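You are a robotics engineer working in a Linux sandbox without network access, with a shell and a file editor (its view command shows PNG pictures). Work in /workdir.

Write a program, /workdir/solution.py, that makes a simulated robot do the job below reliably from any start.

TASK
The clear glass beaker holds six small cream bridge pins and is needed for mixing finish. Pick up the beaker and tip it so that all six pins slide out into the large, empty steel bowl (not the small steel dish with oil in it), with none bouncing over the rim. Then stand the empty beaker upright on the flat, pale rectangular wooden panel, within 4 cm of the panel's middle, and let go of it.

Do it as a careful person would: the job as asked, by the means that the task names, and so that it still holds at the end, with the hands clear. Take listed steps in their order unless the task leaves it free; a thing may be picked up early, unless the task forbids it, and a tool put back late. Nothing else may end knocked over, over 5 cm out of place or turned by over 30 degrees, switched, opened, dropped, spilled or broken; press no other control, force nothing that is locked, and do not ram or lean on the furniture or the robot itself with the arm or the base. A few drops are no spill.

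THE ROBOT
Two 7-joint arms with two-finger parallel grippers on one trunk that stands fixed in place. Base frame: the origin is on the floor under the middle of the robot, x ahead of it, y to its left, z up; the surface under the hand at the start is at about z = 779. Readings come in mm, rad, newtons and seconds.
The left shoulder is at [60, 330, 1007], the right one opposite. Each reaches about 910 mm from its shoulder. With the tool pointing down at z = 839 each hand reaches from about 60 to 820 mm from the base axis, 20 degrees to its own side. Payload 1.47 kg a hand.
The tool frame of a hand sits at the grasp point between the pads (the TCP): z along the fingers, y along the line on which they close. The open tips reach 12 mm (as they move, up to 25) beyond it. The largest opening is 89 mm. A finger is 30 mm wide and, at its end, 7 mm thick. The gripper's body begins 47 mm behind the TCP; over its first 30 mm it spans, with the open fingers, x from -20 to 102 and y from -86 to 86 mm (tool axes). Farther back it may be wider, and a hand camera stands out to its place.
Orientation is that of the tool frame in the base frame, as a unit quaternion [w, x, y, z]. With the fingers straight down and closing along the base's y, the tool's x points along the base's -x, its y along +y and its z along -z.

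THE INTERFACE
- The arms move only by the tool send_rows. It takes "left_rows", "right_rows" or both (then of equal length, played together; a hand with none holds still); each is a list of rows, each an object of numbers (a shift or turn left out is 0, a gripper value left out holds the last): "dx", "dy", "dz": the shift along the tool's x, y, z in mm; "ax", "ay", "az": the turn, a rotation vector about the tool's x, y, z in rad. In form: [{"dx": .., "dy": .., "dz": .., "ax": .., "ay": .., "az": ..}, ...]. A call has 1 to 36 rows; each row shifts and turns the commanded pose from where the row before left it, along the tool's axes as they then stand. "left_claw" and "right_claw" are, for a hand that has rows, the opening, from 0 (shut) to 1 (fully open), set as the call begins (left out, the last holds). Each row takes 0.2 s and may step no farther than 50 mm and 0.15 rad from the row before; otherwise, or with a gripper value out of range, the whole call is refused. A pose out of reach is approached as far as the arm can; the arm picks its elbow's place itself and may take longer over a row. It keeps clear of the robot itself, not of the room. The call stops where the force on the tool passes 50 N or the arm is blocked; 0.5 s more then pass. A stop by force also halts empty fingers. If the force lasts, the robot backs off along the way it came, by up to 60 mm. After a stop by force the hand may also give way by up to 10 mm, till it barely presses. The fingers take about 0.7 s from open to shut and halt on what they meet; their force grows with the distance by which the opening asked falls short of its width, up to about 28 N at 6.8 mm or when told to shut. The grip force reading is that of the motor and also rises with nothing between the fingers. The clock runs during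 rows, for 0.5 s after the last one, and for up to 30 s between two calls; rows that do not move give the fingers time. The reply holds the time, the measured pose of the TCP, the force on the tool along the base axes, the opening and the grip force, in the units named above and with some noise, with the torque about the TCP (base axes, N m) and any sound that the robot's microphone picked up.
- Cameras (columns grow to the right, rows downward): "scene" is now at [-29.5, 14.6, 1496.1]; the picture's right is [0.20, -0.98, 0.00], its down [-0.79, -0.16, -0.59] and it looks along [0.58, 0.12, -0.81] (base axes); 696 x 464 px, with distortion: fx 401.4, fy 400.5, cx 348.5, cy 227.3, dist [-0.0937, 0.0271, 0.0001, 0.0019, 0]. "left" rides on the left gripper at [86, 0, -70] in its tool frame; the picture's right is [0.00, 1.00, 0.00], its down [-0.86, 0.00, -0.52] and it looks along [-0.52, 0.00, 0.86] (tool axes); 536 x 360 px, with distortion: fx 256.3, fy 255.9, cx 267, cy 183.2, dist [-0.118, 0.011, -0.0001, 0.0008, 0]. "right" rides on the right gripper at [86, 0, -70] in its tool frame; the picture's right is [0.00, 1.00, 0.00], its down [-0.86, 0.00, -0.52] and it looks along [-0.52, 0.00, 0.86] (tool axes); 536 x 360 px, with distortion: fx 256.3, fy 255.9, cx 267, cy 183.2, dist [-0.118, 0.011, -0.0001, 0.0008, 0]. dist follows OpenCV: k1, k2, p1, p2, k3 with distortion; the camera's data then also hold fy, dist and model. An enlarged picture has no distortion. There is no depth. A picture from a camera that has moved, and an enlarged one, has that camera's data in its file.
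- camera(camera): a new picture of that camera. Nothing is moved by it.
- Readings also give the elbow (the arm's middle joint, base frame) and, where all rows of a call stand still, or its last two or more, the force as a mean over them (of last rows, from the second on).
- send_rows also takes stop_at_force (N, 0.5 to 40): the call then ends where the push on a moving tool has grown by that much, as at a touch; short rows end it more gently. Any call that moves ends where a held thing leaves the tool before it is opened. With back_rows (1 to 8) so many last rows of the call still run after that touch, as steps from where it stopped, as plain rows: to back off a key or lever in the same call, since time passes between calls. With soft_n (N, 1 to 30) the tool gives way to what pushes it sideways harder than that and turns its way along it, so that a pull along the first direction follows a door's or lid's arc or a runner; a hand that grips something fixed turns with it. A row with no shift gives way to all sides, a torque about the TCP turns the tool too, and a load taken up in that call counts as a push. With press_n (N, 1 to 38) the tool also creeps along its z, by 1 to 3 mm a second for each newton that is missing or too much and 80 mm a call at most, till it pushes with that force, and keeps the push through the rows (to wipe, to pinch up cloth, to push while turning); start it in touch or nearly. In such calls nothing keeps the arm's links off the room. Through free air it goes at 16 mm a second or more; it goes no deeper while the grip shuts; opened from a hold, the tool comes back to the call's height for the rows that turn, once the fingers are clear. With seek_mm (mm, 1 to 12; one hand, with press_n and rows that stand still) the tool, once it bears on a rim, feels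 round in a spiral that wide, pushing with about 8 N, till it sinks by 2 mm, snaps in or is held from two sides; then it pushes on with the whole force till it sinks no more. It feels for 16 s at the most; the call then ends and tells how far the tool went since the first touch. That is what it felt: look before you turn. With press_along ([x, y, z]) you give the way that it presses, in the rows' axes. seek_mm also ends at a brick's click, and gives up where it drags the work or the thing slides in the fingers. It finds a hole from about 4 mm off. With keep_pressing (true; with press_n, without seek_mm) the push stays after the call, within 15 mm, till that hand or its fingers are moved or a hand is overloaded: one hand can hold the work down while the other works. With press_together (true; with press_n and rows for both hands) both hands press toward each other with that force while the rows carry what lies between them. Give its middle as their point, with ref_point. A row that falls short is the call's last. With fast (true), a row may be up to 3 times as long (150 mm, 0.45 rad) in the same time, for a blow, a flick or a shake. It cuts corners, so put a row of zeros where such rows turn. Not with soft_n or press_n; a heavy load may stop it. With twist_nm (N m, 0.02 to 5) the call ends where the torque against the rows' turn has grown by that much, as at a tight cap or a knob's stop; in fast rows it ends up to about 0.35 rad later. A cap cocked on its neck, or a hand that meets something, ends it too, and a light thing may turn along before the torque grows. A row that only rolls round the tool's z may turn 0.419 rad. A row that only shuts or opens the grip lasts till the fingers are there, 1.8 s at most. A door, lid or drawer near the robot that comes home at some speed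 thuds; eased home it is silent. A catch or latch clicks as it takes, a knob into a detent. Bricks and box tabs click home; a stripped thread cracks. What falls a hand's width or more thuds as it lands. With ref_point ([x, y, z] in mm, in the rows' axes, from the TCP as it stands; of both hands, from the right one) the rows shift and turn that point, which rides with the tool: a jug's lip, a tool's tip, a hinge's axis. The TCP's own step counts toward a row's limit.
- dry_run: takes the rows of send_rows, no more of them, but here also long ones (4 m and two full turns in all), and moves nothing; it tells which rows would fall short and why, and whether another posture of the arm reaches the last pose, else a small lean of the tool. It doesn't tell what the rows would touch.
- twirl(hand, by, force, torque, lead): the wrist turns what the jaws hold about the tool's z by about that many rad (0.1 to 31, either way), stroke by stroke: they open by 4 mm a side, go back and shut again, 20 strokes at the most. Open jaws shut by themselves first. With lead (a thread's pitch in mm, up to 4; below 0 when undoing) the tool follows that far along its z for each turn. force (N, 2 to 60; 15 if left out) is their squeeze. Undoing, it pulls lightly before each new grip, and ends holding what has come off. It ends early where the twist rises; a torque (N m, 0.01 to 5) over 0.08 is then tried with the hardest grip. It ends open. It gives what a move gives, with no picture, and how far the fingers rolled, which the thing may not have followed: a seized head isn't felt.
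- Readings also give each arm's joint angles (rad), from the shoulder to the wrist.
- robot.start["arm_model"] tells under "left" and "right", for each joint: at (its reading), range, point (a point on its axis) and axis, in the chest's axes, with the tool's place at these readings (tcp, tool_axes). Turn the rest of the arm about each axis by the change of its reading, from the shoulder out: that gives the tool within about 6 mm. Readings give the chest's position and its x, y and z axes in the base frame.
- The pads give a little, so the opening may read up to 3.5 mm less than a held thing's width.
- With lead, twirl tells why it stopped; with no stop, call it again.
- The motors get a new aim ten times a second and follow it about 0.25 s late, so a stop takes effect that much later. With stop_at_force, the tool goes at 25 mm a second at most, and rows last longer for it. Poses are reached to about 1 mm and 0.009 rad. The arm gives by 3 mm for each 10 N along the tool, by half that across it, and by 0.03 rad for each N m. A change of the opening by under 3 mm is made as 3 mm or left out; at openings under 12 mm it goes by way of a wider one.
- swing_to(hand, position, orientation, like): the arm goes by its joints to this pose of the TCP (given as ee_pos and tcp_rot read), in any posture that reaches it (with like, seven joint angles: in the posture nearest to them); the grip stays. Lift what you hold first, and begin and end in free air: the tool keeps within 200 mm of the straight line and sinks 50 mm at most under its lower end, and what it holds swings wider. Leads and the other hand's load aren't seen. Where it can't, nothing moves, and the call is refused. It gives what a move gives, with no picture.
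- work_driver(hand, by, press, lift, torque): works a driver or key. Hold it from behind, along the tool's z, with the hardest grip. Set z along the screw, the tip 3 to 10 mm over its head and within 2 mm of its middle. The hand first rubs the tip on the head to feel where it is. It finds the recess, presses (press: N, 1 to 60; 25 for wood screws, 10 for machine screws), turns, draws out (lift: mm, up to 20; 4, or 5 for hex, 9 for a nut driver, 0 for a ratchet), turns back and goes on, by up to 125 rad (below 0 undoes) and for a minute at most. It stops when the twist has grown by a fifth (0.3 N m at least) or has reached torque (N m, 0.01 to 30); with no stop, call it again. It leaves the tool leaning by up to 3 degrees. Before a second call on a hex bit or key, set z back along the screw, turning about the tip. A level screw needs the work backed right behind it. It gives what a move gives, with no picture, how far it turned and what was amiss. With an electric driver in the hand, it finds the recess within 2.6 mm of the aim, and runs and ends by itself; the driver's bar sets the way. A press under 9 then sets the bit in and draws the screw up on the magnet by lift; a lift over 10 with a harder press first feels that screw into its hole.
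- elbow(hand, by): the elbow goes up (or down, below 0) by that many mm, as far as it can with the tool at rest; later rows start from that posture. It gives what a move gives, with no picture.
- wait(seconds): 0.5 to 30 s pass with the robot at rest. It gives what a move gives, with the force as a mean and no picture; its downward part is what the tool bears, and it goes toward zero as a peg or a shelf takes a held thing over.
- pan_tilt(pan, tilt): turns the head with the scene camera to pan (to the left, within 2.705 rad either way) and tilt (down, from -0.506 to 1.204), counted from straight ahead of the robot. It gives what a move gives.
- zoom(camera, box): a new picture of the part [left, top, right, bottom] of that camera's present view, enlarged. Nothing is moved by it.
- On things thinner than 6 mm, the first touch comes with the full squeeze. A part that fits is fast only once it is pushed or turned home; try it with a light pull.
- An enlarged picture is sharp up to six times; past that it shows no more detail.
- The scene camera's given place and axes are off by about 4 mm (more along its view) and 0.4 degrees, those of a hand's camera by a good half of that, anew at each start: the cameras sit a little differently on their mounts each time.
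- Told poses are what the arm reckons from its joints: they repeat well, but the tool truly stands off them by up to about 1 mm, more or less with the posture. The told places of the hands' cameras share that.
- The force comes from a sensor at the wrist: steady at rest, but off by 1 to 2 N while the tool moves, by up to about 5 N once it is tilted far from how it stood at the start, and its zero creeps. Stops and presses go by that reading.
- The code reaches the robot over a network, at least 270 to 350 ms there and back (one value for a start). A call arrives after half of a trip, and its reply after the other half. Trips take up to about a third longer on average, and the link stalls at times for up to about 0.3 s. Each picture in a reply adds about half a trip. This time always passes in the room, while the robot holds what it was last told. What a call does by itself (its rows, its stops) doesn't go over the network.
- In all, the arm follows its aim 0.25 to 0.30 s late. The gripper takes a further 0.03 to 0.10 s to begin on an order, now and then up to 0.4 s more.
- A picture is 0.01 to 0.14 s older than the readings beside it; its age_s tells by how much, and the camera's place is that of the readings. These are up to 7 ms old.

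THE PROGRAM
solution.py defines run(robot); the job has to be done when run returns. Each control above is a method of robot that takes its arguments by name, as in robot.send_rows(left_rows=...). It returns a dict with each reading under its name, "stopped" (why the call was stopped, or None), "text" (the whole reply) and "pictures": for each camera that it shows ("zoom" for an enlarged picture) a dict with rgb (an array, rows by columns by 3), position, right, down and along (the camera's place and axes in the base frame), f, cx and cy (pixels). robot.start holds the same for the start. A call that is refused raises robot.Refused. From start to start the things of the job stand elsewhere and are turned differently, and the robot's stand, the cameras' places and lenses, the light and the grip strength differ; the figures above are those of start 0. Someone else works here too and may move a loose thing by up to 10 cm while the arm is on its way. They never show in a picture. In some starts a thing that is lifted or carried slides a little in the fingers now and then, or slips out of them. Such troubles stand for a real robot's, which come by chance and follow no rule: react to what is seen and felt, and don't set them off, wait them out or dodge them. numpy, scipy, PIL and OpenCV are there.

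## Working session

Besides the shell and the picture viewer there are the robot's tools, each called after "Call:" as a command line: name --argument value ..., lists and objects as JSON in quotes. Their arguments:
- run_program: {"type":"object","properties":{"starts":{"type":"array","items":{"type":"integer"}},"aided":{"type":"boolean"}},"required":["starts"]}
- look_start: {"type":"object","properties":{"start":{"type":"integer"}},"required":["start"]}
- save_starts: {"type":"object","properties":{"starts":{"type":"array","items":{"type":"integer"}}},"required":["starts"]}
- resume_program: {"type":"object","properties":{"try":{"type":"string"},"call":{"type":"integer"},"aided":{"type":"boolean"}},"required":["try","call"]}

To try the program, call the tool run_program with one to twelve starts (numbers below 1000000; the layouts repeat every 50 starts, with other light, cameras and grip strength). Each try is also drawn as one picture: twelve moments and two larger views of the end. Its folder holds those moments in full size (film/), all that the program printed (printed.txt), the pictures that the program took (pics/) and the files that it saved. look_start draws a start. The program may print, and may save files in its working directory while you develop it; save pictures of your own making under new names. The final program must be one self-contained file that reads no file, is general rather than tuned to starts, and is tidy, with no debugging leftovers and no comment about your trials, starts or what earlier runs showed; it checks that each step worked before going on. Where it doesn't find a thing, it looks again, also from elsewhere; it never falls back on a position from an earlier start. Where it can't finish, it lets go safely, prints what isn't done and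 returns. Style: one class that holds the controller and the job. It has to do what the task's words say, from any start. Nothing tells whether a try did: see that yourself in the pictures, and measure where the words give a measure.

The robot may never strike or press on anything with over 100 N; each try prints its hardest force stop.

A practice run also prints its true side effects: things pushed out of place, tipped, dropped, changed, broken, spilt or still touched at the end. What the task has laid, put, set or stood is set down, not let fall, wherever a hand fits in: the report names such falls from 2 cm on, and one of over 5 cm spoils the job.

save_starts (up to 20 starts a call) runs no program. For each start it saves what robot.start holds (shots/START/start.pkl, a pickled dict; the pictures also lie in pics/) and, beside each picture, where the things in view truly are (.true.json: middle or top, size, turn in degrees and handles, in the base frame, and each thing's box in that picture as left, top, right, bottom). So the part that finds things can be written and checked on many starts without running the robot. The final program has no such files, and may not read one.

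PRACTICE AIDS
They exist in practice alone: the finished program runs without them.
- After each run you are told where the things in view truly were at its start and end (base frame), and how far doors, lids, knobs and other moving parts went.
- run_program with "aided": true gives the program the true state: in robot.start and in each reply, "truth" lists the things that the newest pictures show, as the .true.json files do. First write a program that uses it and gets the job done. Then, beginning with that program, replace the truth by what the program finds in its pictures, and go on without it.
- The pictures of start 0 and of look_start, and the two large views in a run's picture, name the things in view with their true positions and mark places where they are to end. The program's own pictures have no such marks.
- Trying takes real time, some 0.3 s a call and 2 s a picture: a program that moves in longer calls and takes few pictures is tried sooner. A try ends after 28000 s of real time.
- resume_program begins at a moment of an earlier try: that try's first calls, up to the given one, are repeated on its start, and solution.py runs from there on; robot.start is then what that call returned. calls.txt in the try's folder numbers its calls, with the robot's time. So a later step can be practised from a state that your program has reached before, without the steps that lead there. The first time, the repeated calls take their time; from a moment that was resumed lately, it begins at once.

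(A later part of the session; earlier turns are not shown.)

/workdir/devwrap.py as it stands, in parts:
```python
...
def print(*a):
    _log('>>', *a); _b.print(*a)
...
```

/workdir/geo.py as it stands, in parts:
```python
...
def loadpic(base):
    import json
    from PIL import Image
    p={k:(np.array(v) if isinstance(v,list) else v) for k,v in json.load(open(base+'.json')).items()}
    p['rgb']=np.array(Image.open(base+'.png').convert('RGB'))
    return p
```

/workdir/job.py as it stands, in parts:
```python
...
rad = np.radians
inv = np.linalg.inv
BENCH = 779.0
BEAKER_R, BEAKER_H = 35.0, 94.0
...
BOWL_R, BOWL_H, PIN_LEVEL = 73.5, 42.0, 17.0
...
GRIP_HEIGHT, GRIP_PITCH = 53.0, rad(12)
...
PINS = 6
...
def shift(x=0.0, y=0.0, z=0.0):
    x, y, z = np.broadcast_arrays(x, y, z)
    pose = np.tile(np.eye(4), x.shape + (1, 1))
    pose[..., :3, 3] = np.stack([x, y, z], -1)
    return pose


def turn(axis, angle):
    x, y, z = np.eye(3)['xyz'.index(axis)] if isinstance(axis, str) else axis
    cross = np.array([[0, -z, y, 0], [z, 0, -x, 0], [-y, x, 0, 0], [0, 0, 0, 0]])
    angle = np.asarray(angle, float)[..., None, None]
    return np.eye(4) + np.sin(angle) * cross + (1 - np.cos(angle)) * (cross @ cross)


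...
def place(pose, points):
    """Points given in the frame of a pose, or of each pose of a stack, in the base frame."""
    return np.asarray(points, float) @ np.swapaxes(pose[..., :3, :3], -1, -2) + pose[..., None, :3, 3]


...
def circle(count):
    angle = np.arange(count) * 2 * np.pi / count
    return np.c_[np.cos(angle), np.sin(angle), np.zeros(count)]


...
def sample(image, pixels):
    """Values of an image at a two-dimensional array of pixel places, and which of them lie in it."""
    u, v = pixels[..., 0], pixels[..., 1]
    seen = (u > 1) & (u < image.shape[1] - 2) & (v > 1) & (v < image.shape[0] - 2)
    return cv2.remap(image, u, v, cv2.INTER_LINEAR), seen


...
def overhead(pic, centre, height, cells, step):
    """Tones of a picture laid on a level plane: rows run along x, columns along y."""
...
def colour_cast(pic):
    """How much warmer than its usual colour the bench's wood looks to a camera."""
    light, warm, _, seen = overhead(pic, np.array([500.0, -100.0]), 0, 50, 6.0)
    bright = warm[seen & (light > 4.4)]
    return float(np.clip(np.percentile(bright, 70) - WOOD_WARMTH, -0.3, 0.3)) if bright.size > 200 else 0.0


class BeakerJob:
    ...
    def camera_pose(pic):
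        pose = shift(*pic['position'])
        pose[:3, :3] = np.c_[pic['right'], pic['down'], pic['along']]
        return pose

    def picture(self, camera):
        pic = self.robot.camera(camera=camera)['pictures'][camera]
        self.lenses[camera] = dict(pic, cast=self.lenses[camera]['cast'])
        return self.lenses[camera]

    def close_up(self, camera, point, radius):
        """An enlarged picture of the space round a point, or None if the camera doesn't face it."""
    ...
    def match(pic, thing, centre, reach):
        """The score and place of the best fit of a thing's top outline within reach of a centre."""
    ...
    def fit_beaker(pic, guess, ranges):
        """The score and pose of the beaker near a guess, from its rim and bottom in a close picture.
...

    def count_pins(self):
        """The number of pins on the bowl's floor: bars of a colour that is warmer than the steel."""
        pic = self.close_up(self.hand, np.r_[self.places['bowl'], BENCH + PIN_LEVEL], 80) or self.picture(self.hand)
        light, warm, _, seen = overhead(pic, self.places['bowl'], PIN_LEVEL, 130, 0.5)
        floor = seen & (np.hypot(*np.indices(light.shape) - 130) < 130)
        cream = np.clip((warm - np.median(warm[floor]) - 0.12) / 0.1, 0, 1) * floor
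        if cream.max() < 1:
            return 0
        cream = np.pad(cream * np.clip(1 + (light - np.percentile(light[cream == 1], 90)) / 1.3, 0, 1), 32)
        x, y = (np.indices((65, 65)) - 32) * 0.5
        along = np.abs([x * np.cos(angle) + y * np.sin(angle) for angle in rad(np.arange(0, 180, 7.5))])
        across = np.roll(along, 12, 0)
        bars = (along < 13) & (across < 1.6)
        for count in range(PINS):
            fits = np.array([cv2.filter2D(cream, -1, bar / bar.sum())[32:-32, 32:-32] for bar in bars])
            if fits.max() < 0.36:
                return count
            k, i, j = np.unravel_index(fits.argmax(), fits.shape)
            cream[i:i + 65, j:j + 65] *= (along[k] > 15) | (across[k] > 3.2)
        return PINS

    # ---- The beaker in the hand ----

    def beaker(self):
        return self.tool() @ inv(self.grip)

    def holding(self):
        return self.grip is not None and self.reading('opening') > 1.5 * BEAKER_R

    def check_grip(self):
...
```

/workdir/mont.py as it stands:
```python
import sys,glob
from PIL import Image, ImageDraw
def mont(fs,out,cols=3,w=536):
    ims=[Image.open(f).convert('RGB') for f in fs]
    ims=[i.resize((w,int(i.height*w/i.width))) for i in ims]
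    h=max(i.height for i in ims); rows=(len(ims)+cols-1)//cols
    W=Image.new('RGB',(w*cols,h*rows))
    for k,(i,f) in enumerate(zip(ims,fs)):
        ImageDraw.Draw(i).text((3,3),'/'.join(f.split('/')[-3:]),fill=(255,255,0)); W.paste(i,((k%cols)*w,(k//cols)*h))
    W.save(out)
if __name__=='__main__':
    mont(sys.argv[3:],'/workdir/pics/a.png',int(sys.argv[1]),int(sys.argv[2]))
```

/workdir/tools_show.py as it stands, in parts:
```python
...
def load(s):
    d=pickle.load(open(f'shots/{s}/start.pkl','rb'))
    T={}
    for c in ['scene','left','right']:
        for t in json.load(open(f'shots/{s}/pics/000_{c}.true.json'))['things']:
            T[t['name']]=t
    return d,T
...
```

View /workdir/pics/a.png

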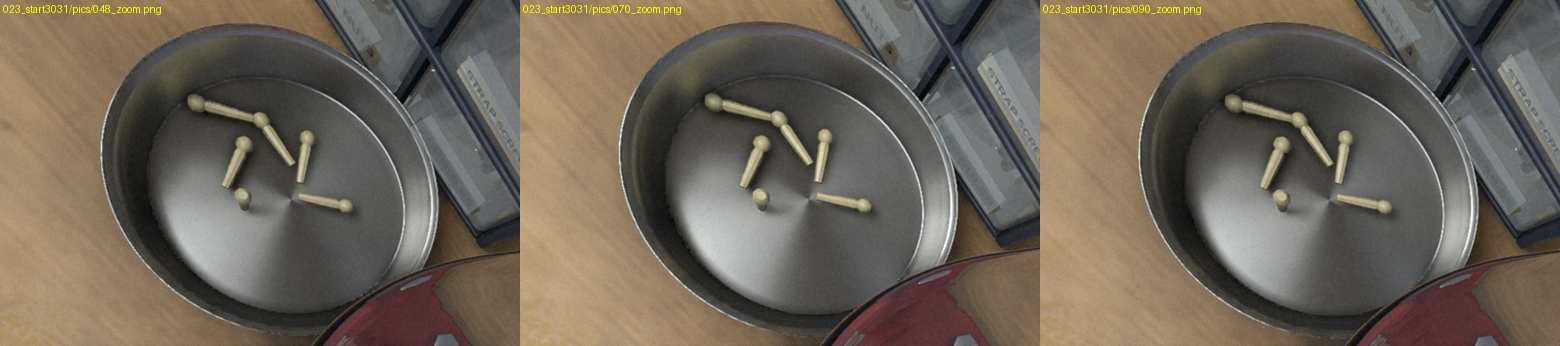

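```bash
cd /workdir && ls; ls runs | wc -l; grep -l count_pins *.py; cat runs/023_start3031/pics/048_zoom.json
```

```text
bowlshow.py
bowltune.py
brief.py
cast.py
cast2.py
cnt.py
data.py
devlib.py
devwrap.py
evalall.py
evalhand.py
exp1.py
exp2.py
falsefit.py
falsewhole.py
faults.py
fitdata.py
geo.py
hyst.pkl
hyst.py
job.py
job_beam.py
job_before_tidy.py
job_v015.py
job_v020.py
job_v1.py
kin.py
look.py
lowcases.py
margins.py
mont.py
ov.py
pics
plan.py
plancheck.py
prof.py
reach.py
rimfit.py
runs
shots
solution.py
start0
t1.py
t2.py
t5.py
t61.py
tools_show.py
tune.py
tune2.py
tune3.py
verify.py
vis.py
118
devwrap.py
faults.py
job.py
job_beam.py
job_before_tidy.py
job_v015.py
job_v020.py
solution.py
{"position": [742.9, -272.6, 1092.8], "right": [0.6907, -0.5339, 0.4877], "down": [-0.6373, -0.7682, 0.0616], "along": [0.3417, -0.3534, -0.8708], "f": 495.1, "cx": 538.0, "cy": 369.2, "age_s": 0.044}
```

```bash
cd /workdir && cat cnt.py; cat devlib.py | head -50
```

```text
import sys,glob,time,re,numpy as np,cv2
from geo import loadpic
from job import *
def count(pic,centre,show=None):
    light,warm,yellow,seen=overhead(pic,centre,17,130,0.5)
    radius=np.hypot(*np.indices(light.shape)-130)*0.5
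    floor=seen&(radius<65)
    tint=np.median(warm[floor])
    cream=np.clip((warm-tint-0.12)/0.1,0,1)*floor
    cream=(cream*np.clip(light-np.percentile(light[cream>0.5],90)+1.3,0,1.3)/1.3).astype(np.float32) if cream.max()>0.5 else cream.astype(np.float32)
    c0=cream.copy()
    x,y=(np.indices((65,65))-32)*0.5
    along=[np.abs(x*np.cos(a)+y*np.sin(a)) for a in rad(np.arange(0,180,7.5))]
    across=along[12:]+along[:12]
    bars=[((a<13)&(b<1.6)).astype(np.float32) for a,b in zip(along,across)]
    sc=[]
    for n in range(8):
        fits=np.array([cv2.filter2D(cream,-1,bar/bar.sum(),borderType=cv2.BORDER_CONSTANT) for bar in bars])
        k,i,j=np.unravel_index(fits.argmax(),fits.shape); sc.append(fits.max())
        pad=np.pad(cream,32); pad[i:i+65,j:j+65]*=~((along[k]<15)&(across[k]<3.2)); cream=pad[32:-32,32:-32].copy()
    if show is not None: show.append(np.dstack([c0,cream,cream])*255)
    return np.round(sc,2),tint,np.median(warm[c0>0.5]),np.median((yellow+.4*warm)[c0>0.5])
show=[]
for r in ['runs/006_start0']+['runs/007_start%d'%s for s in (1,2,3,4,8,10,21)]:
    f=[f for f in sorted(glob.glob(r+'/pics/*zoom.png')) if 33<int(f.split('/')[-1][:3])<44][0]
    l=[l for l in open(r+'/printed.txt') if 'match' in l and 'bowl' in l][-2]
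    c=np.array(re.search(r'\[([^\]]*)\]',l).group(1).split(),float)
    t=time.time(); print(r,count(loadpic(f[:-4]),c,show),'%.1f'%(time.time()-t))
cv2.imwrite('pics/a.png',np.vstack([np.hstack(show[:4]),np.hstack(show[4:])]))
class Dev:
    def __init__(s,robot):
        s.r=robot; s.st=robot.start; s.T={t['name']:t for t in robot.start.get('truth',[])}
    def pose(s,h): return np.array(s.st[h+'_ee_pos']),mat(s.st[h+'_tcp_rot'])
    def log(s,h,tag=''):
        r=s.st
        print(tag,r['time'],r['stopped'],r[h+'_ee_pos'],r[h+'_joint angles'],'F',r[h+'_contact_force'],r.get(h+'_mean force'),r[h+'_wrist_torque'],r[h+'_opening'],r[h+'_finger_force'],[l for l in r['text'].split('\n') if not l.startswith(('left_','right_','chest','head','time','right joints','left joints'))])
    def go(s,h,poses,mm=30,rad=0.12,**kw):
        p,R=s.pose(h); rows=[]
        for p1,R1 in poses:
            p1=np.array(p1,float); rv=Rot.from_matrix(R.T@R1).as_rotvec()
            n=max(1,int(np.ceil(max(np.linalg.norm(p1-p)/mm,np.linalg.norm(rv)/rad))))
            for k in range(n):
                d=R.T@(p1-p)/n if k==0 else R.T@step
                if k==0: step=(p1-p)/n
                rows.append(dict(zip(('dx','dy','dz','ax','ay','az'),map(float,np.r_[d,rv/n]))))
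                R=R@Rot.from_rotvec(rv/n).as_matrix()
            p=p1
        for i in range(0,len(rows),36):
            s.st=s.r.send_rows(**{h+'_rows':rows[i:i+36]},**kw)
            if s.st['stopped']: break
        p0,R0=s.pose(h)
        s.log(h,'go err %.1f %.3f'%(np.linalg.norm(p0-p),np.linalg.norm(Rot.from_matrix(R0.T@R).as_rotvec())))
    def claw(s,h,v,n=4):
        s.st=s.r.send_rows(**{h+'_rows':[{}]*n,h+'_claw':v}); s.log(h,'claw')
    def zoom(s,cam,P,rad,pic=None):
        pic=pic or s.r.camera(camera=cam)['pictures'][cam]
        uv=project(pic,P); k=rad*pic['f']/((P-pic['position'])@pic['along'])
        H,W=pic['rgb'].shape[:2]
        b=[max(0,uv[0]-k*1.5),max(0,uv[1]-k),min(W,uv[0]+k*1.5),min(H,uv[1]+k)]
        return s.r.zoom(camera=cam,box=[int(x) for x in b])['pictures']['zoom']
```

```bash
cd /workdir && cat > cnt2.py <<'E'
import sys,glob,json,pickle,numpy as np,cv2
from geo import loadpic
from job import *
D=[]
for r in sorted(glob.glob('runs/*_start*')):
    for f in sorted(glob.glob(r+'/pics/*_zoom.json')):
        j=json.load(open(f))
        if int(f.split('/')[-1][:3])>20 and j['position'][2]<1200 and j['along'][2]<-0.8 and j['position'][1]<-50:
            pic=loadpic(f[:-5]); h,w=pic['rgb'].shape[:2]
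            ray=np.array(pic['along'])+(w/2-pic['cx'])/pic['f']*np.array(pic['right'])+(h/2-pic['cy'])/pic['f']*np.array(pic['down'])
            c=pic['position']+ray*(BENCH+PIN_LEVEL-pic['position'][2])/ray[2]
            if np.linalg.norm(c-pic['position'])>420: continue
            fs=sorted(glob.glob(r+'/pics/000_right.png')) or sorted(glob.glob(r+'/pics/*_right.png'))
            pic['cast']=colour_cast(loadpic(fs[0][:-4]))
            s,spot=BeakerJob.match(pic,'bowl',c[:2],30)
            if s>0.5: D.append((f,spot)+overhead(pic,spot,PIN_LEVEL,130,0.5))
print(len(D)); pickle.dump(D,open('cnt2.pkl','wb'))
E
python3 cnt2.py
cat > cnt3.py <<'E'
import pickle,numpy as np,cv2
from job import *
D=pickle.load(open('cnt2.pkl','rb'))
def count(light,warm,seen):
    floor = seen & (np.hypot(*np.indices(light.shape) - 130) < 130)
    cream = np.clip((warm - np.median(warm[floor]) - 0.12) / 0.1, 0, 1) * floor
    if cream.max() < 1: return [],[],cream,cream
    cream = np.pad(cream * np.clip(1 + (light - np.percentile(light[cream == 1], 90)) / 1.3, 0, 1), 32)
    c0=cream.copy()
    x, y = (np.indices((65, 65)) - 32) * 0.5
    along = np.abs([x * np.cos(angle) + y * np.sin(angle) for angle in rad(np.arange(0, 180, 7.5))])
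    across = np.roll(along, 12, 0)
    bars = (along < 13) & (across < 1.6)
    sc=[]
    for count in range(8):
        fits = np.array([cv2.filter2D(cream, -1, bar / bar.sum())[32:-32, 32:-32] for bar in bars])
        sc.append(round(float(fits.max()),2))
        if fits.max() < 0.36: break
        k, i, j = np.unravel_index(fits.argmax(), fits.shape)
        cream[i:i + 65, j:j + 65] *= (along[k] > 15) | (across[k] > 3.2)
    d=[]
    for r in (2.5,3,3.5):
        disc=np.hypot(x,y)<r
        d.append(round(float(cv2.filter2D(cream,-1,disc/disc.sum()).max()),2))
    return sc,d,c0,cream
S=[]
for f,spot,light,warm,_,seen in D:
    sc,d,c0,c=count(light,warm,seen)
    odd=len(sc)!=7 or d[1]>0.45
    if odd: print(f,sc,d); S.append(np.dstack([c0,c,c])[32:-32,32:-32]*255)
    else: S.append(None)
print(len(D))
S=[s for s in S if s is not None][:30]
while len(S)%6: S.append(S[0]*0)
cv2.imwrite('pics/a.png',np.vstack([np.hstack(S[i:i+6]) for i in range(0,len(S),6)]))
E
python3 cnt3.py
```

```text
121
runs/008_start11/pics/048_zoom.json [0.95, 0.95, 0.93, 0.91, 0.9, 0.83, 0.55, 0.42] [0.28, 0.2, 0.16]
runs/008_start6/pics/048_zoom.json [0.94, 0.92, 0.91, 0.9, 0.89, 0.88, 0.59, 0.48] [0.41, 0.35, 0.32]
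runs/009_start13/pics/049_zoom.json [0.95, 0.92, 0.92, 0.92, 0.9, 0.85, 0.56, 0.39] [0.23, 0.17, 0.14]
runs/009_start14/pics/048_zoom.json [0.96, 0.93, 0.91, 0.89, 0.83, 0.83, 0.57, 0.39] [0.23, 0.18, 0.16]
runs/009_start15/pics/049_zoom.json [0.93, 0.92, 0.91, 0.89, 0.88, 0.84, 0.54, 0.36] [0.44, 0.43, 0.41]
runs/009_start16/pics/048_zoom.json [0.97, 0.96, 0.95, 0.89, 0.88, 0.64, 0.49, 0.2] [0.35, 0.31, 0.29]
runs/009_start17/pics/048_zoom.json [0.95, 0.95, 0.94, 0.94, 0.87, 0.87, 0.61, 0.49] [0.44, 0.4, 0.38]
runs/009_start18/pics/048_zoom.json [0.95, 0.89, 0.89, 0.86, 0.81, 0.71, 0.6, 0.49] [0.44, 0.37, 0.33]
runs/009_start19/pics/048_zoom.json [0.93, 0.92, 0.9, 0.88, 0.71, 0.62, 0.51, 0.23] [0.45, 0.43, 0.38]
runs/009_start23/pics/049_zoom.json [0.95, 0.94, 0.92, 0.92, 0.84, 0.8, 0.52, 0.49] [0.48, 0.44, 0.4]
runs/009_start27/pics/048_zoom.json [0.97, 0.93, 0.9, 0.9, 0.88, 0.81, 0.62, 0.52] [0.4, 0.37, 0.35]
runs/010_start24/pics/047_zoom.json [0.95, 0.9, 0.88, 0.87, 0.84, 0.77, 0.54, 0.31] [0.37, 0.34, 0.31]
runs/010_start26/pics/084_zoom.json [0.96, 0.96, 0.96, 0.92, 0.9, 0.86, 0.59, 0.44] [0.4, 0.35, 0.33]
runs/010_start28/pics/046_zoom.json [0.94, 0.91, 0.89, 0.89, 0.81, 0.72, 0.62, 0.48] [0.42, 0.34, 0.29]
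runs/010_start30/pics/047_zoom.json [0.96, 0.94, 0.94, 0.93, 0.87, 0.86, 0.56, 0.47] [0.37, 0.27, 0.22]
runs/010_start32/pics/047_zoom.json [0.96, 0.95, 0.94, 0.93, 0.87, 0.76, 0.4, 0.21] [0.3, 0.26, 0.23]
runs/010_start33/pics/046_zoom.json [0.96, 0.93, 0.93, 0.88, 0.85, 0.63, 0.58, 0.36] [0.26, 0.19, 0.16]
runs/010_start34/pics/046_zoom.json [0.96, 0.94, 0.92, 0.67, 0.62, 0.6, 0.58, 0.3] [0.52, 0.5, 0.49]
runs/010_start36/pics/080_zoom.json [0.97, 0.91, 0.91, 0.88, 0.88, 0.77, 0.53, 0.43] [0.42, 0.4, 0.39]
runs/010_start38/pics/122_zoom.json [0.94, 0.93, 0.9, 0.87, 0.85, 0.74, 0.61, 0.53] [0.51, 0.49, 0.46]
runs/011_start1004/pics/046_zoom.json [0.96, 0.93, 0.92, 0.88, 0.86, 0.85, 0.59, 0.47] [0.52, 0.47, 0.44]
runs/011_start1122/pics/066_zoom.json [0.97, 0.95, 0.95, 0.89, 0.88, 0.86, 0.5, 0.25] [0.35, 0.31, 0.29]
runs/011_start1205/pics/046_zoom.json [0.93, 0.92, 0.9, 0.89, 0.88, 0.7, 0.46, 0.1] [0.35, 0.22, 0.17]
runs/011_start135/pics/057_zoom.json [0.94, 0.92, 0.91, 0.91, 0.9, 0.87, 0.58, 0.48] [0.5, 0.47, 0.41]
runs/011_start237/pics/059_zoom.json [0.95, 0.95, 0.94, 0.92, 0.91, 0.89, 0.45, 0.29] [0.35, 0.3, 0.28]
runs/011_start403/pics/050_zoom.json [0.96, 0.94, 0.91, 0.89, 0.88, 0.75, 0.6, 0.53] [0.53, 0.5, 0.48]
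runs/011_start614/pics/046_zoom.json [0.98, 0.96, 0.91, 0.89, 0.89, 0.85, 0.58, 0.48] [0.49, 0.45, 0.38]
runs/011_start717/pics/046_zoom.json [0.97, 0.93, 0.86, 0.75, 0.58, 0.54, 0.4, 0.38] [0.82, 0.63, 0.52]
runs/011_start901/pics/074_zoom.json [0.95, 0.94, 0.93, 0.93, 0.86, 0.85, 0.53, 0.16] [0.43, 0.36, 0.31]
runs/012_start1112/pics/043_zoom.json [0.96, 0.91, 0.88, 0.88, 0.82, 0.7, 0.68, 0.58] [0.42, 0.35, 0.31]
runs/012_start1216/pics/043_zoom.json [0.94, 0.92, 0.89, 0.89, 0.88, 0.85, 0.5, 0.07] [0.18, 0.15, 0.13]
runs/012_start1336/pics/043_zoom.json [0.95, 0.94, 0.91, 0.9, 0.9, 0.67, 0.58, 0.49] [0.24, 0.17, 0.13]
runs/012_start1336/pics/080_zoom.json [0.95, 0.93, 0.92, 0.9, 0.89, 0.68, 0.58, 0.49] [0.24, 0.17, 0.14]
runs/012_start1338/pics/080_zoom.json [0.95, 0.94, 0.91, 0.9, 0.89, 0.87, 0.58, 0.49] [0.4, 0.34, 0.3]
runs/012_start1339/pics/043_zoom.json [0.96, 0.95, 0.93, 0.92, 0.91, 0.77, 0.54, 0.19] [0.41, 0.33, 0.29]
runs/012_start1339/pics/062_zoom.json [0.96, 0.96, 0.93, 0.92, 0.91, 0.76, 0.54, 0.19] [0.4, 0.33, 0.28]
runs/012_start1339/pics/080_zoom.json [0.96, 0.95, 0.93, 0.92, 0.91, 0.76, 0.53, 0.18] [0.42, 0.34, 0.29]
runs/012_start1427/pics/043_zoom.json [0.97, 0.95, 0.94, 0.86, 0.83, 0.77, 0.6, 0.47] [0.38, 0.3, 0.26]
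runs/012_start1513/pics/043_zoom.json [0.94, 0.94, 0.93, 0.86, 0.85, 0.28] [0.82, 0.59, 0.46]
runs/012_start1513/pics/062_zoom.json [0.96, 0.95, 0.94, 0.9, 0.88, 0.57, 0.53, 0.31] [0.89, 0.69, 0.55]
runs/012_start1513/pics/080_zoom.json [0.96, 0.95, 0.94, 0.88, 0.88, 0.58, 0.53, 0.32] [0.87, 0.68, 0.54]
runs/012_start723/pics/043_zoom.json [0.94, 0.93, 0.89, 0.85, 0.83, 0.79, 0.53, 0.44] [0.23, 0.18, 0.16]
runs/013_start26/pics/043_zoom.json [0.96, 0.95, 0.94, 0.93, 0.92, 0.91, 0.59, 0.45] [0.36, 0.33, 0.3]
runs/013_start38/pics/043_zoom.json [0.93, 0.93, 0.86, 0.85, 0.82, 0.77, 0.56, 0.5] [0.34, 0.28, 0.25]
runs/013_start5/pics/043_zoom.json [0.96, 0.91, 0.87, 0.86, 0.86, 0.85, 0.61, 0.34] [0.52, 0.49, 0.46]
runs/014_start2008/pics/043_zoom.json [0.97, 0.95, 0.95, 0.88, 0.85, 0.78, 0.63, 0.55] [0.55, 0.51, 0.47]
runs/015_start41/pics/043_zoom.json [0.94, 0.93, 0.92, 0.9, 0.89, 0.79, 0.52, 0.41] [0.48, 0.45, 0.41]
runs/015_start43/pics/043_zoom.json [0.97, 0.93, 0.9, 0.89, 0.88, 0.75, 0.54, 0.2] [0.43, 0.38, 0.33]
runs/015_start47/pics/043_zoom.json [0.97, 0.91, 0.9, 0.86, 0.85, 0.78, 0.62, 0.49] [0.44, 0.39, 0.34]
runs/015_start49/pics/043_zoom.json [0.95, 0.94, 0.92, 0.92, 0.91, 0.84, 0.46, 0.32] [0.34, 0.32, 0.3]
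runs/019_start26/pics/048_zoom.json [0.96, 0.94, 0.93, 0.92, 0.91, 0.59, 0.58, 0.3] [0.49, 0.42, 0.38]
runs/019_start36/pics/048_zoom.json [0.95, 0.93, 0.89, 0.84, 0.83, 0.8, 0.48, 0.23] [0.43, 0.38, 0.35]
runs/019_start38/pics/048_zoom.json [0.96, 0.92, 0.91, 0.89, 0.81, 0.65, 0.55, 0.42] [0.29, 0.23, 0.19]
runs/020_start1608/pics/113_zoom.json [0.96, 0.96, 0.93, 0.85, 0.83, 0.79, 0.67, 0.41] [0.38, 0.34, 0.31]
runs/020_start1841/pics/089_zoom.json [0.98, 0.95, 0.94, 0.92, 0.87, 0.83, 0.64, 0.57] [0.53, 0.5, 0.48]
runs/021_start1722/pics/124_zoom.json [0.96, 0.94, 0.88, 0.83, 0.82, 0.66, 0.31] [0.94, 0.84, 0.72]
runs/022_start1908/pics/061_zoom.json [0.96, 0.91, 0.89, 0.84, 0.76, 0.67, 0.67, 0.66] [0.54, 0.44, 0.43]
runs/022_start444/pics/054_zoom.json [0.86, 0.84, 0.83, 0.83, 0.79, 0.7, 0.23] [0.78, 0.68, 0.59]
runs/023_start3003/pics/048_zoom.json [0.97, 0.91, 0.87, 0.84, 0.79, 0.77, 0.61, 0.56] [0.58, 0.54, 0.5]
runs/023_start3011/pics/048_zoom.json [0.95, 0.94, 0.92, 0.91, 0.7, 0.6, 0.56, 0.21] [0.41, 0.32, 0.27]
runs/023_start3014/pics/048_zoom.json [0.97, 0.96, 0.94, 0.94, 0.94, 0.82, 0.58, 0.53] [0.51, 0.49, 0.48]
runs/023_start3022/pics/048_zoom.json [0.95, 0.93, 0.93, 0.91, 0.91, 0.91, 0.41, 0.22] [0.25, 0.23, 0.21]
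runs/023_start3031/pics/048_zoom.json [0.95, 0.9, 0.87, 0.84, 0.62, 0.29] [0.99, 0.96, 0.9]
runs/023_start3031/pics/070_zoom.json [0.95, 0.9, 0.86, 0.83, 0.63, 0.29] [0.99, 0.95, 0.9]
runs/023_start3031/pics/090_zoom.json [0.95, 0.9, 0.87, 0.84, 0.65, 0.29] [1.0, 0.96, 0.89]
121[ WARN:0@167.423] global loadsave.cpp:1063 imwrite_ Unsupported depth image for selected encoder is fallbacked to CV_8U.
```

View /workdir/pics/a.png

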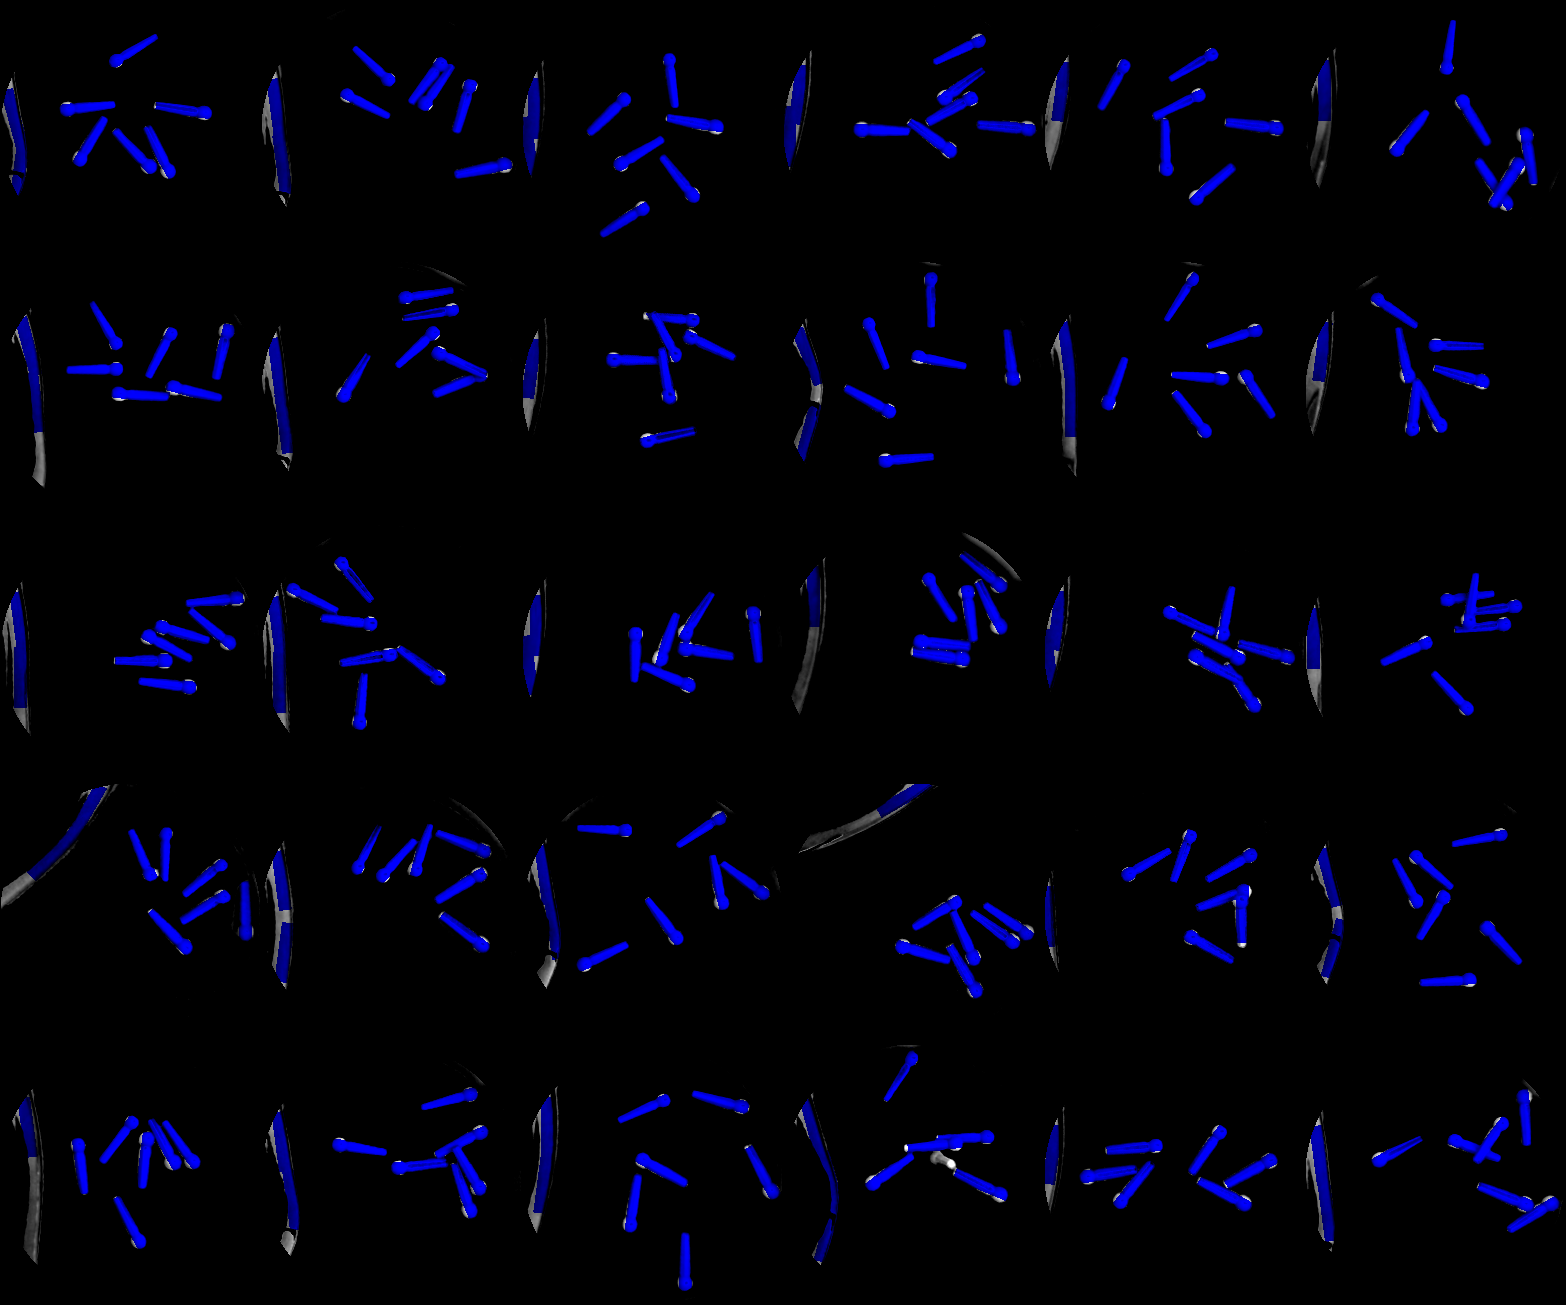

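```bash
cd /workdir && cat > cnt3.py <<'E'
import pickle,numpy as np,cv2
from job import *
D=pickle.load(open('cnt2.pkl','rb'))
def count(light,warm,seen):
    floor = seen & (np.hypot(*np.indices(light.shape) - 130) < 130)
    cream = np.clip((warm - np.median(warm[floor]) - 0.12) / 0.1, 0, 1) * floor
    if cream.max() < 1: return [],[],cream,cream
    cream *= np.clip(1 + (light - np.percentile(light[cream == 1], 90)) / 1.3, 0, 1)
    raw=np.pad(cream,32)
    patches = cv2.connectedComponents(np.uint8((cream > 0.25) | ~floor))[1]
    cream = np.pad(cream * (patches != patches[0, 0]), 32)
    c0=cream.copy()
    x, y = (np.indices((65, 65)) - 32) * 0.5
    along = np.abs([x * np.cos(angle) + y * np.sin(angle) for angle in rad(np.arange(0, 180, 7.5))])
    across = np.roll(along, 12, 0)
    bars = (along < 13) & (across < 1.6)
    sc=[]
    for count in range(8):
        fits = np.array([cv2.filter2D(cream, -1, bar / bar.sum())[32:-32, 32:-32] for bar in bars])
        sc.append(round(float(fits.max()),2))
        if fits.max() < 0.36: break
        k, i, j = np.unravel_index(fits.argmax(), fits.shape)
        cream[i:i + 65, j:j + 65] *= (along[k] > 15) | (across[k] > 3.2)
    d=[]
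    for r in (2.5,3,3.5):
        disc=np.hypot(x,y)<r
        d.append(round(float(cv2.filter2D(cream,-1,disc/disc.sum()).max()),2))
    return sc,d,np.dstack([c0,cream,np.maximum(cream,raw-c0)])
S=[];N=[]
for f,spot,light,warm,_,seen in D:
    sc,d,c=count(light,warm,seen)
    odd=len(sc)!=7 or d[1]>0.35 or sc[5]<0.5
    if odd: print(f,sc,d); S.append(c[32:-32,32:-32]*255); N.append(f[:-4]+'png')
print(len(D))
S=S[:30]
while len(S)%6: S.append(S[0]*0)
cv2.imwrite('pics/b.png',np.uint8(np.vstack([np.hstack(S[i:i+6]) for i in range(0,len(S),6)])))
import mont; mont.mont(N[:30],'pics/a.png',4,390)
E
python3 cnt3.py
```

```text
runs/006_start0/pics/040_zoom.json [0.95, 0.93, 0.9, 0.89, 0.79, 0.49, 0.09] [0.33, 0.25, 0.19]
runs/007_start1/pics/040_zoom.json [0.96, 0.94, 0.88, 0.1] [0.21, 0.14, 0.1]
runs/011_start717/pics/046_zoom.json [0.97, 0.93, 0.86, 0.75, 0.58, 0.32] [0.82, 0.63, 0.52]
runs/012_start1513/pics/043_zoom.json [0.94, 0.94, 0.93, 0.86, 0.85, 0.28] [0.82, 0.59, 0.46]
runs/012_start1513/pics/062_zoom.json [0.96, 0.95, 0.94, 0.9, 0.88, 0.31] [0.89, 0.69, 0.55]
runs/012_start1513/pics/080_zoom.json [0.96, 0.95, 0.94, 0.88, 0.88, 0.32] [0.87, 0.68, 0.54]
runs/015_start45/pics/082_zoom.json [0.96, 0.95, 0.91, 0.9, 0.82, 0.06] [0.19, 0.13, 0.09]
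runs/019_start31/pics/050_zoom.json [0.92, 0.92, 0.92, 0.92, 0.88, 0.08] [0.25, 0.16, 0.12]
runs/021_start1722/pics/124_zoom.json [0.96, 0.94, 0.88, 0.83, 0.82, 0.66, 0.24] [0.94, 0.84, 0.72]
runs/022_start444/pics/054_zoom.json [0.86, 0.84, 0.83, 0.83, 0.79, 0.7, 0.23] [0.78, 0.68, 0.59]
runs/023_start3031/pics/048_zoom.json [0.95, 0.9, 0.87, 0.84, 0.62, 0.29] [0.99, 0.96, 0.9]
runs/023_start3031/pics/070_zoom.json [0.95, 0.9, 0.86, 0.83, 0.63, 0.29] [0.99, 0.95, 0.9]
runs/023_start3031/pics/090_zoom.json [0.95, 0.9, 0.87, 0.84, 0.65, 0.29] [1.0, 0.96, 0.89]
121
```

View /workdir/pics/b.png

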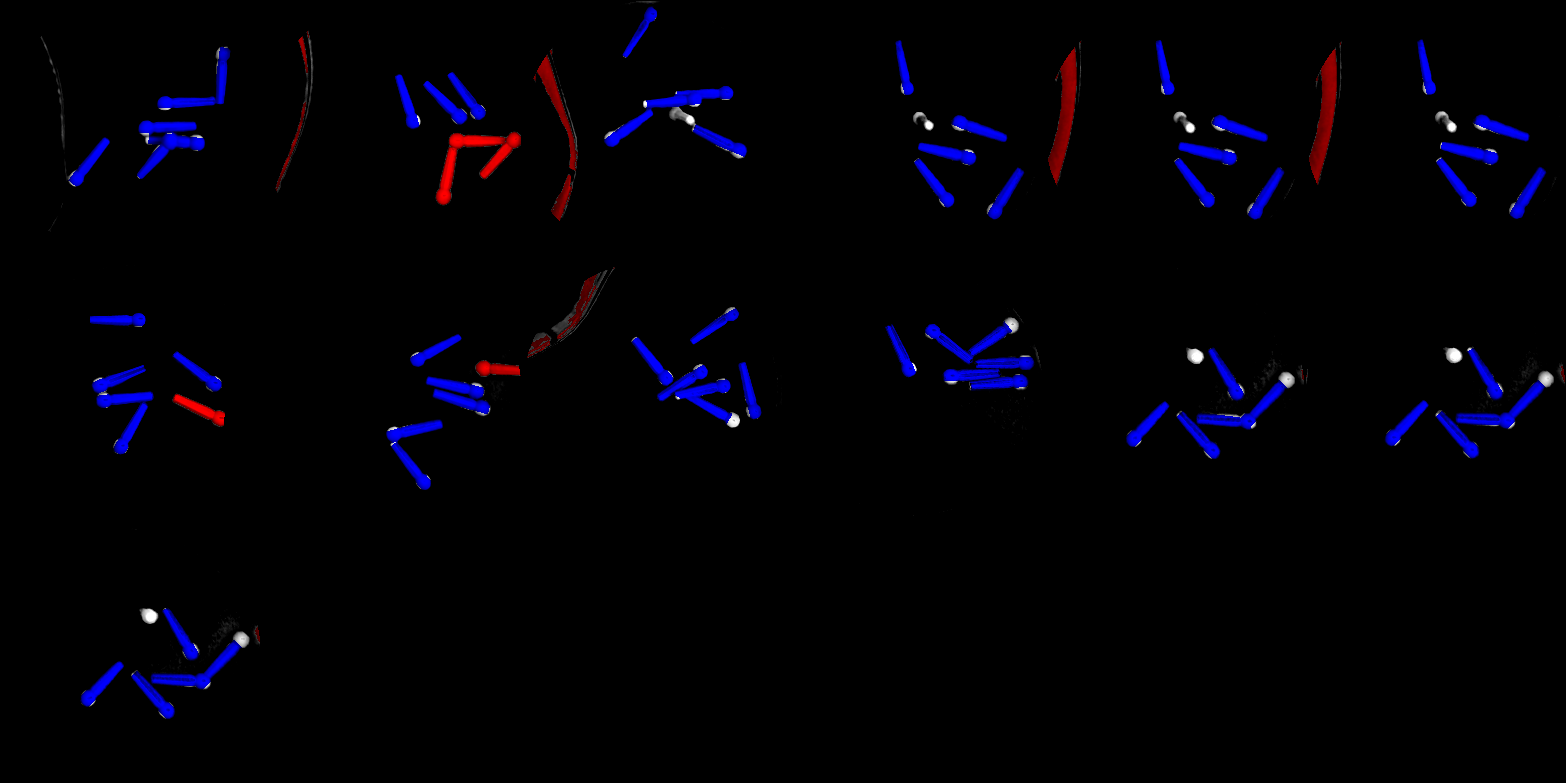

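View /workdir/pics/a.png

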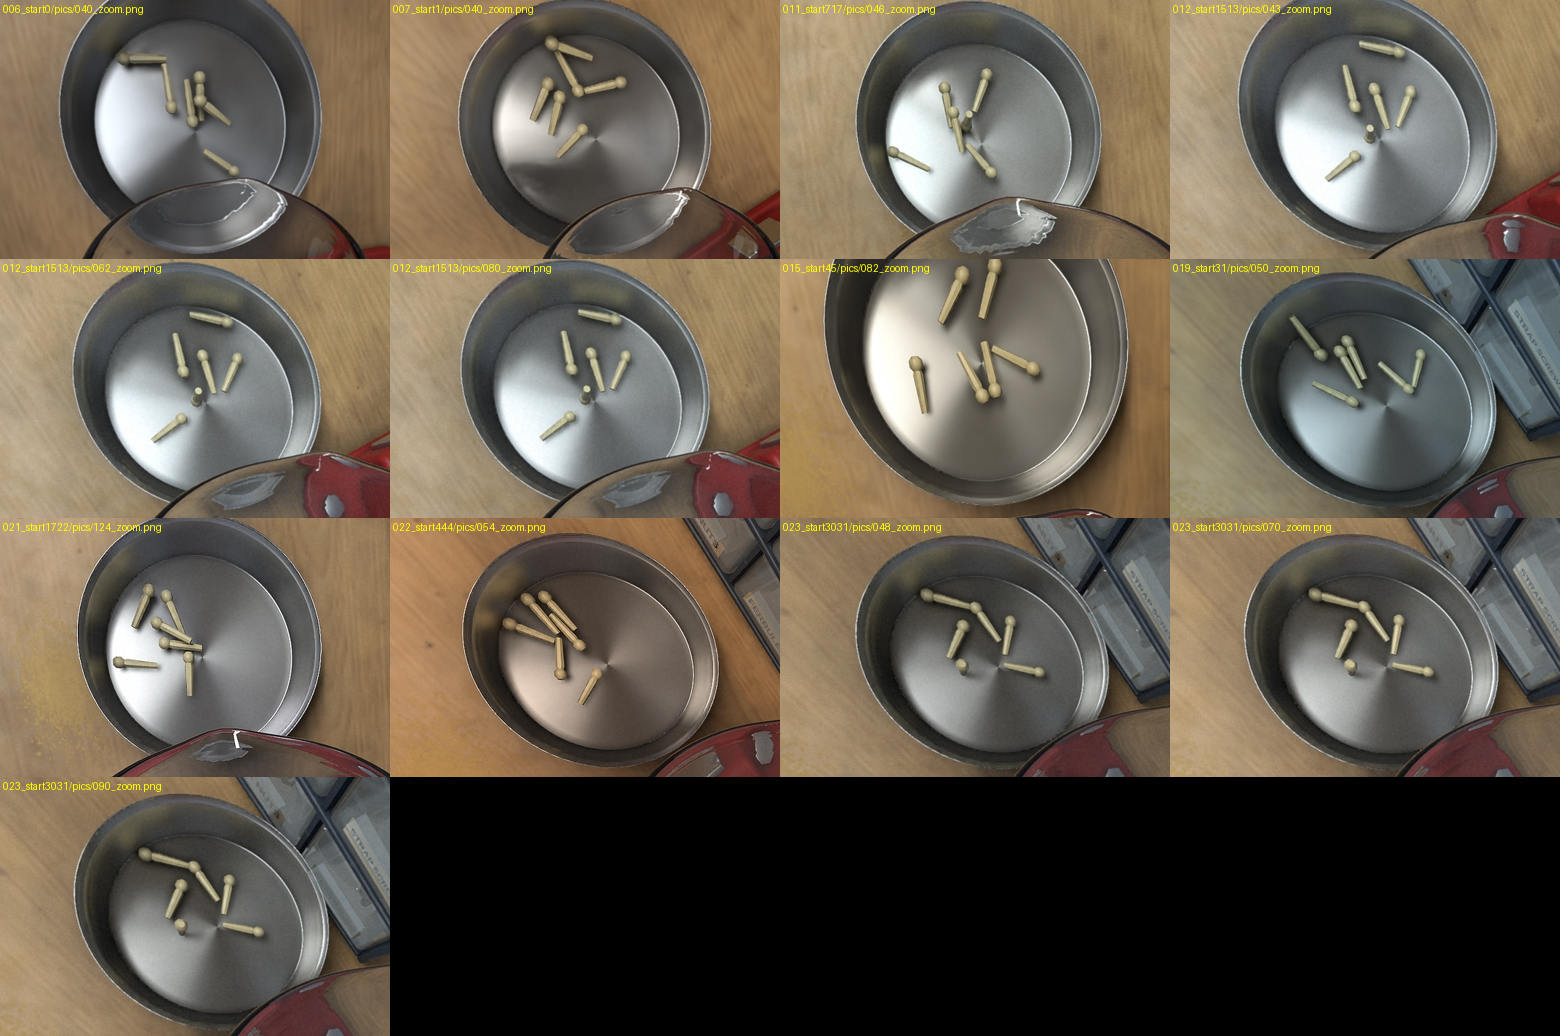

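```bash
cd /workdir && cp job.py job_v023.py && python3 - <<'E'
s=open('job.py').read()
a=s.index('    def count_pins(self):'); b=s.index('    # ---- The beaker in the hand ----')
new='''    def cream_in_bowl(self, pic):
        """How much warmer than the steel each half mm of the bowl looks, but for what shows through the beaker."""
        light, warm, _, seen = overhead(pic, self.places['bowl'], PIN_LEVEL, 130, 0.5)
        floor = seen & (np.hypot(*np.indices(light.shape) - 130) < 130)
        cream = np.clip((warm - np.median(warm[floor]) - 0.12) / 0.1, 0, 1) * floor
        if cream.max() == 1:
            cream *= np.clip(1 + (light - np.percentile(light[cream == 1], 90)) / 1.3, 0, 1)
        sight = place(self.beaker(), circle(48) * BEAKER_R + [0, 0, BEAKER_H]) - pic['position']
        rim = pic['position'] + sight * (BENCH + PIN_LEVEL - pic['position'][2]) / np.minimum(sight[:, 2:], -1)
        cells = np.int32((rim[:, :2] - self.places['bowl']) / 0.5 + 130)[:, ::-1]
        behind = cv2.fillConvexPoly(np.zeros(cream.shape, np.uint8), cells, 1) > 0
        patches = cv2.connectedComponents(np.uint8((cream > 0.25) | behind))[1]
        return cream * ~np.isin(patches, patches[behind])

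    def count_pins(self):
        """The number of pins in the bowl: long bars for those that lie, then dots for those that stand on end."""
        pic = self.close_up(self.hand, np.r_[self.places['bowl'], BENCH + PIN_LEVEL], 80) or self.picture(self.hand)
        cream, count = np.pad(self.cream_in_bowl(pic), 32), 0
        x, y = (np.indices((65, 65)) - 32) * 0.5
        along = np.abs([x * np.cos(angle) + y * np.sin(angle) for angle in rad(np.arange(0, 180, 7.5))])
        across = np.roll(along, 12, 0)
        for length, width, least in ((13, 1.6, 0.36), (2.5, 2, 0.7)):
            shapes = (along < length) & (across < width)
            while count < PINS:
                fits = np.array([cv2.filter2D(cream, -1, shape / shape.sum())[32:-32, 32:-32] for shape in shapes])
                if fits.max() < least:
                    break
                k, i, j = np.unravel_index(fits.argmax(), fits.shape)
                cream[i:i + 65, j:j + 65] *= (along[k] > length + 2) | (across[k] > 2 * width)
                count += 1
        return count

'''
open('job.py','w').write(s[:a]+new+s[b:])
E
cat > cnt4.py <<'E'
import pickle,glob,json,numpy as np,cv2,time
from geo import loadpic
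import job
from job import *
job.PINS=9
D=pickle.load(open('cnt2.pkl','rb'))
J=BeakerJob.__new__(BeakerJob); J.hand='right'
side=shift(-4, 0, GRIP_HEIGHT) @ turn('y', np.pi / 2 + GRIP_PITCH) @ turn('z', np.pi)
mount=shift(86,0,-70); mount[:3,:3]=np.c_[[0,1,0],[-0.857,0,-0.515],[-0.515,0,0.857]]
S=[];N=[];C=[]
for f,spot,*_ in D:
    r=f.split('/pics')[0]
    pic=loadpic(f[:-5]); fs=sorted(glob.glob(r+'/pics/000_right.png')) or sorted(glob.glob(r+'/pics/*_right.png'))
    pic['cast']=colour_cast(loadpic(fs[0][:-4]))
    prev=[g for g in sorted(glob.glob(r+'/pics/*_right.png')) if g<f][-1]; hp=loadpic(prev[:-4]); hp['cast']=pic['cast']
    tool=J.camera_pose(hp)@inv(mount); ideal=tool@inv(side)
    sc,B=J.fit_beaker(hp,ideal,[(-14, 14), (-2, 2), (-56, 40), rad([-57, 21])])
    J.beaker=lambda:B; J.places={'bowl':spot}; J.close_up=lambda *a:pic
    t=time.process_time(); n=J.count_pins(); C.append(n); dt=time.process_time()-t
    if n!=6:
        print(f,n,'%.2f'%sc,'%.1fs'%dt,flush=True); S.append(J.cream_in_bowl(pic)*255); N.append(f[:-4]+'png')
print(np.bincount(C))
S=S[:30]
while len(S)%6: S.append(S[0]*0)
cv2.imwrite('pics/b.png',np.uint8(np.vstack([np.hstack(S[i:i+6]) for i in range(0,len(S),6)])))
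import mont; mont.mont(N[:30],'pics/a.png',4,390)
E
time python3 cnt4.py
```

```text
runs/021_start1722/pics/124_zoom.json 7 0.64 1.7s
runs/022_start444/pics/054_zoom.json 7 0.71 1.6s
runs/023_start3031/pics/048_zoom.json 7 0.61 1.6s
runs/023_start3031/pics/070_zoom.json 7 0.57 1.6s
runs/023_start3031/pics/090_zoom.json 7 0.59 1.7s
[  0   0   0   0   0   0 116   5]
real	5m46.094s
user	5m33.947s
sys	0m16.887s
```

```bash
cd /workdir && cat > cnt5.py <<'E'
import pickle,glob,json,numpy as np,cv2,time
from geo import loadpic
import job
from job import *
D=pickle.load(open('cnt2.pkl','rb'))
J=BeakerJob.__new__(BeakerJob); J.hand='right'
side=shift(-4, 0, GRIP_HEIGHT) @ turn('y', np.pi / 2 + GRIP_PITCH) @ turn('z', np.pi)
mount=shift(86,0,-70); mount[:3,:3]=np.c_[[0,1,0],[-0.857,0,-0.515],[-0.515,0,0.857]]
done=set()
for f,spot,*_ in D:
    r=f.split('/pics')[0]
    if not r.startswith(('runs/023','runs/015')) or r in done: continue
    done.add(r)
    z=loadpic(f[:-5]); cast=colour_cast(loadpic(r+'/pics/000_right'))
    P=[(g,dict(loadpic(g[:-4]),cast=cast)) for g in sorted(glob.glob(r+'/pics/*_right.png')) if g<f]
    near=[(g,p) for g,p in P if np.linalg.norm(np.subtract(p['position'],z['position']))<25]
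    out=[]
    for g,p in (near[0],near[-1]):
        B=J.camera_pose(p)@inv(mount)@inv(side)
        J.beaker=lambda:B; J.places={'bowl':spot}; J.close_up=lambda *a:p
        out.append((g[-13:-10],J.count_pins()))
    print(r,out,flush=True)
E
python3 cnt5.py; cp job.py solution.py; awk 'length>120' job.py | wc -l; python3 -m pyflakes job.py 2>&1 | head
```

```text
runs/015_start40 [('027', 0), ('042', 6)]
runs/015_start41 [('027', 0), ('042', 6)]
runs/015_start42 [('094', 0), ('108', 6)]
runs/015_start43 [('027', 0), ('042', 6)]
runs/015_start44 [('027', 1), ('042', 6)]
runs/015_start45 [('027', 0), ('081', 6)]
runs/015_start46 [('061', 0), ('110', 6)]
runs/015_start47 [('027', 0), ('042', 5)]
runs/015_start48 [('027', 0), ('042', 6)]
runs/015_start49 [('027', 0), ('042', 5)]
runs/023_start3003 [('031', 0), ('047', 6)]
runs/023_start3011 [('031', 1), ('047', 6)]
runs/023_start3014 [('031', 0), ('047', 6)]
runs/023_start3020 [('031', 0), ('047', 6)]
runs/023_start3022 [('031', 0), ('047', 6)]
runs/023_start3029 [('031', 0), ('047', 6)]
runs/023_start3031 [('031', 0), ('047', 6)]
runs/023_start3036 [('065', 0), ('081', 6)]
runs/023_start3038 [('031', 0), ('047', 6)]
runs/023_start3042 [('031', 0), ('047', 6)]
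runs/023_start3046 [('032', 0), ('048', 6)]
runs/023_start3048 [('031', 0), ('047', 6)]
0
python3.13: No module named pyflakes
```

```bash
cd /workdir && python3 -c "
import random
random.seed()
L=random.sample(range(50),24)
print([random.randrange(100,19000)*50+l for l in L])"; cmp job.py solution.py && echo same
```

```text
[318048, 828978, 82895, 382951, 510191, 439553, 754831, 439685, 218329, 9113, 253268, 292038, 8356, 318784, 139287, 538032, 912725, 376514, 754758, 190097, 493815, 338080, 380459, 878576]
same
```

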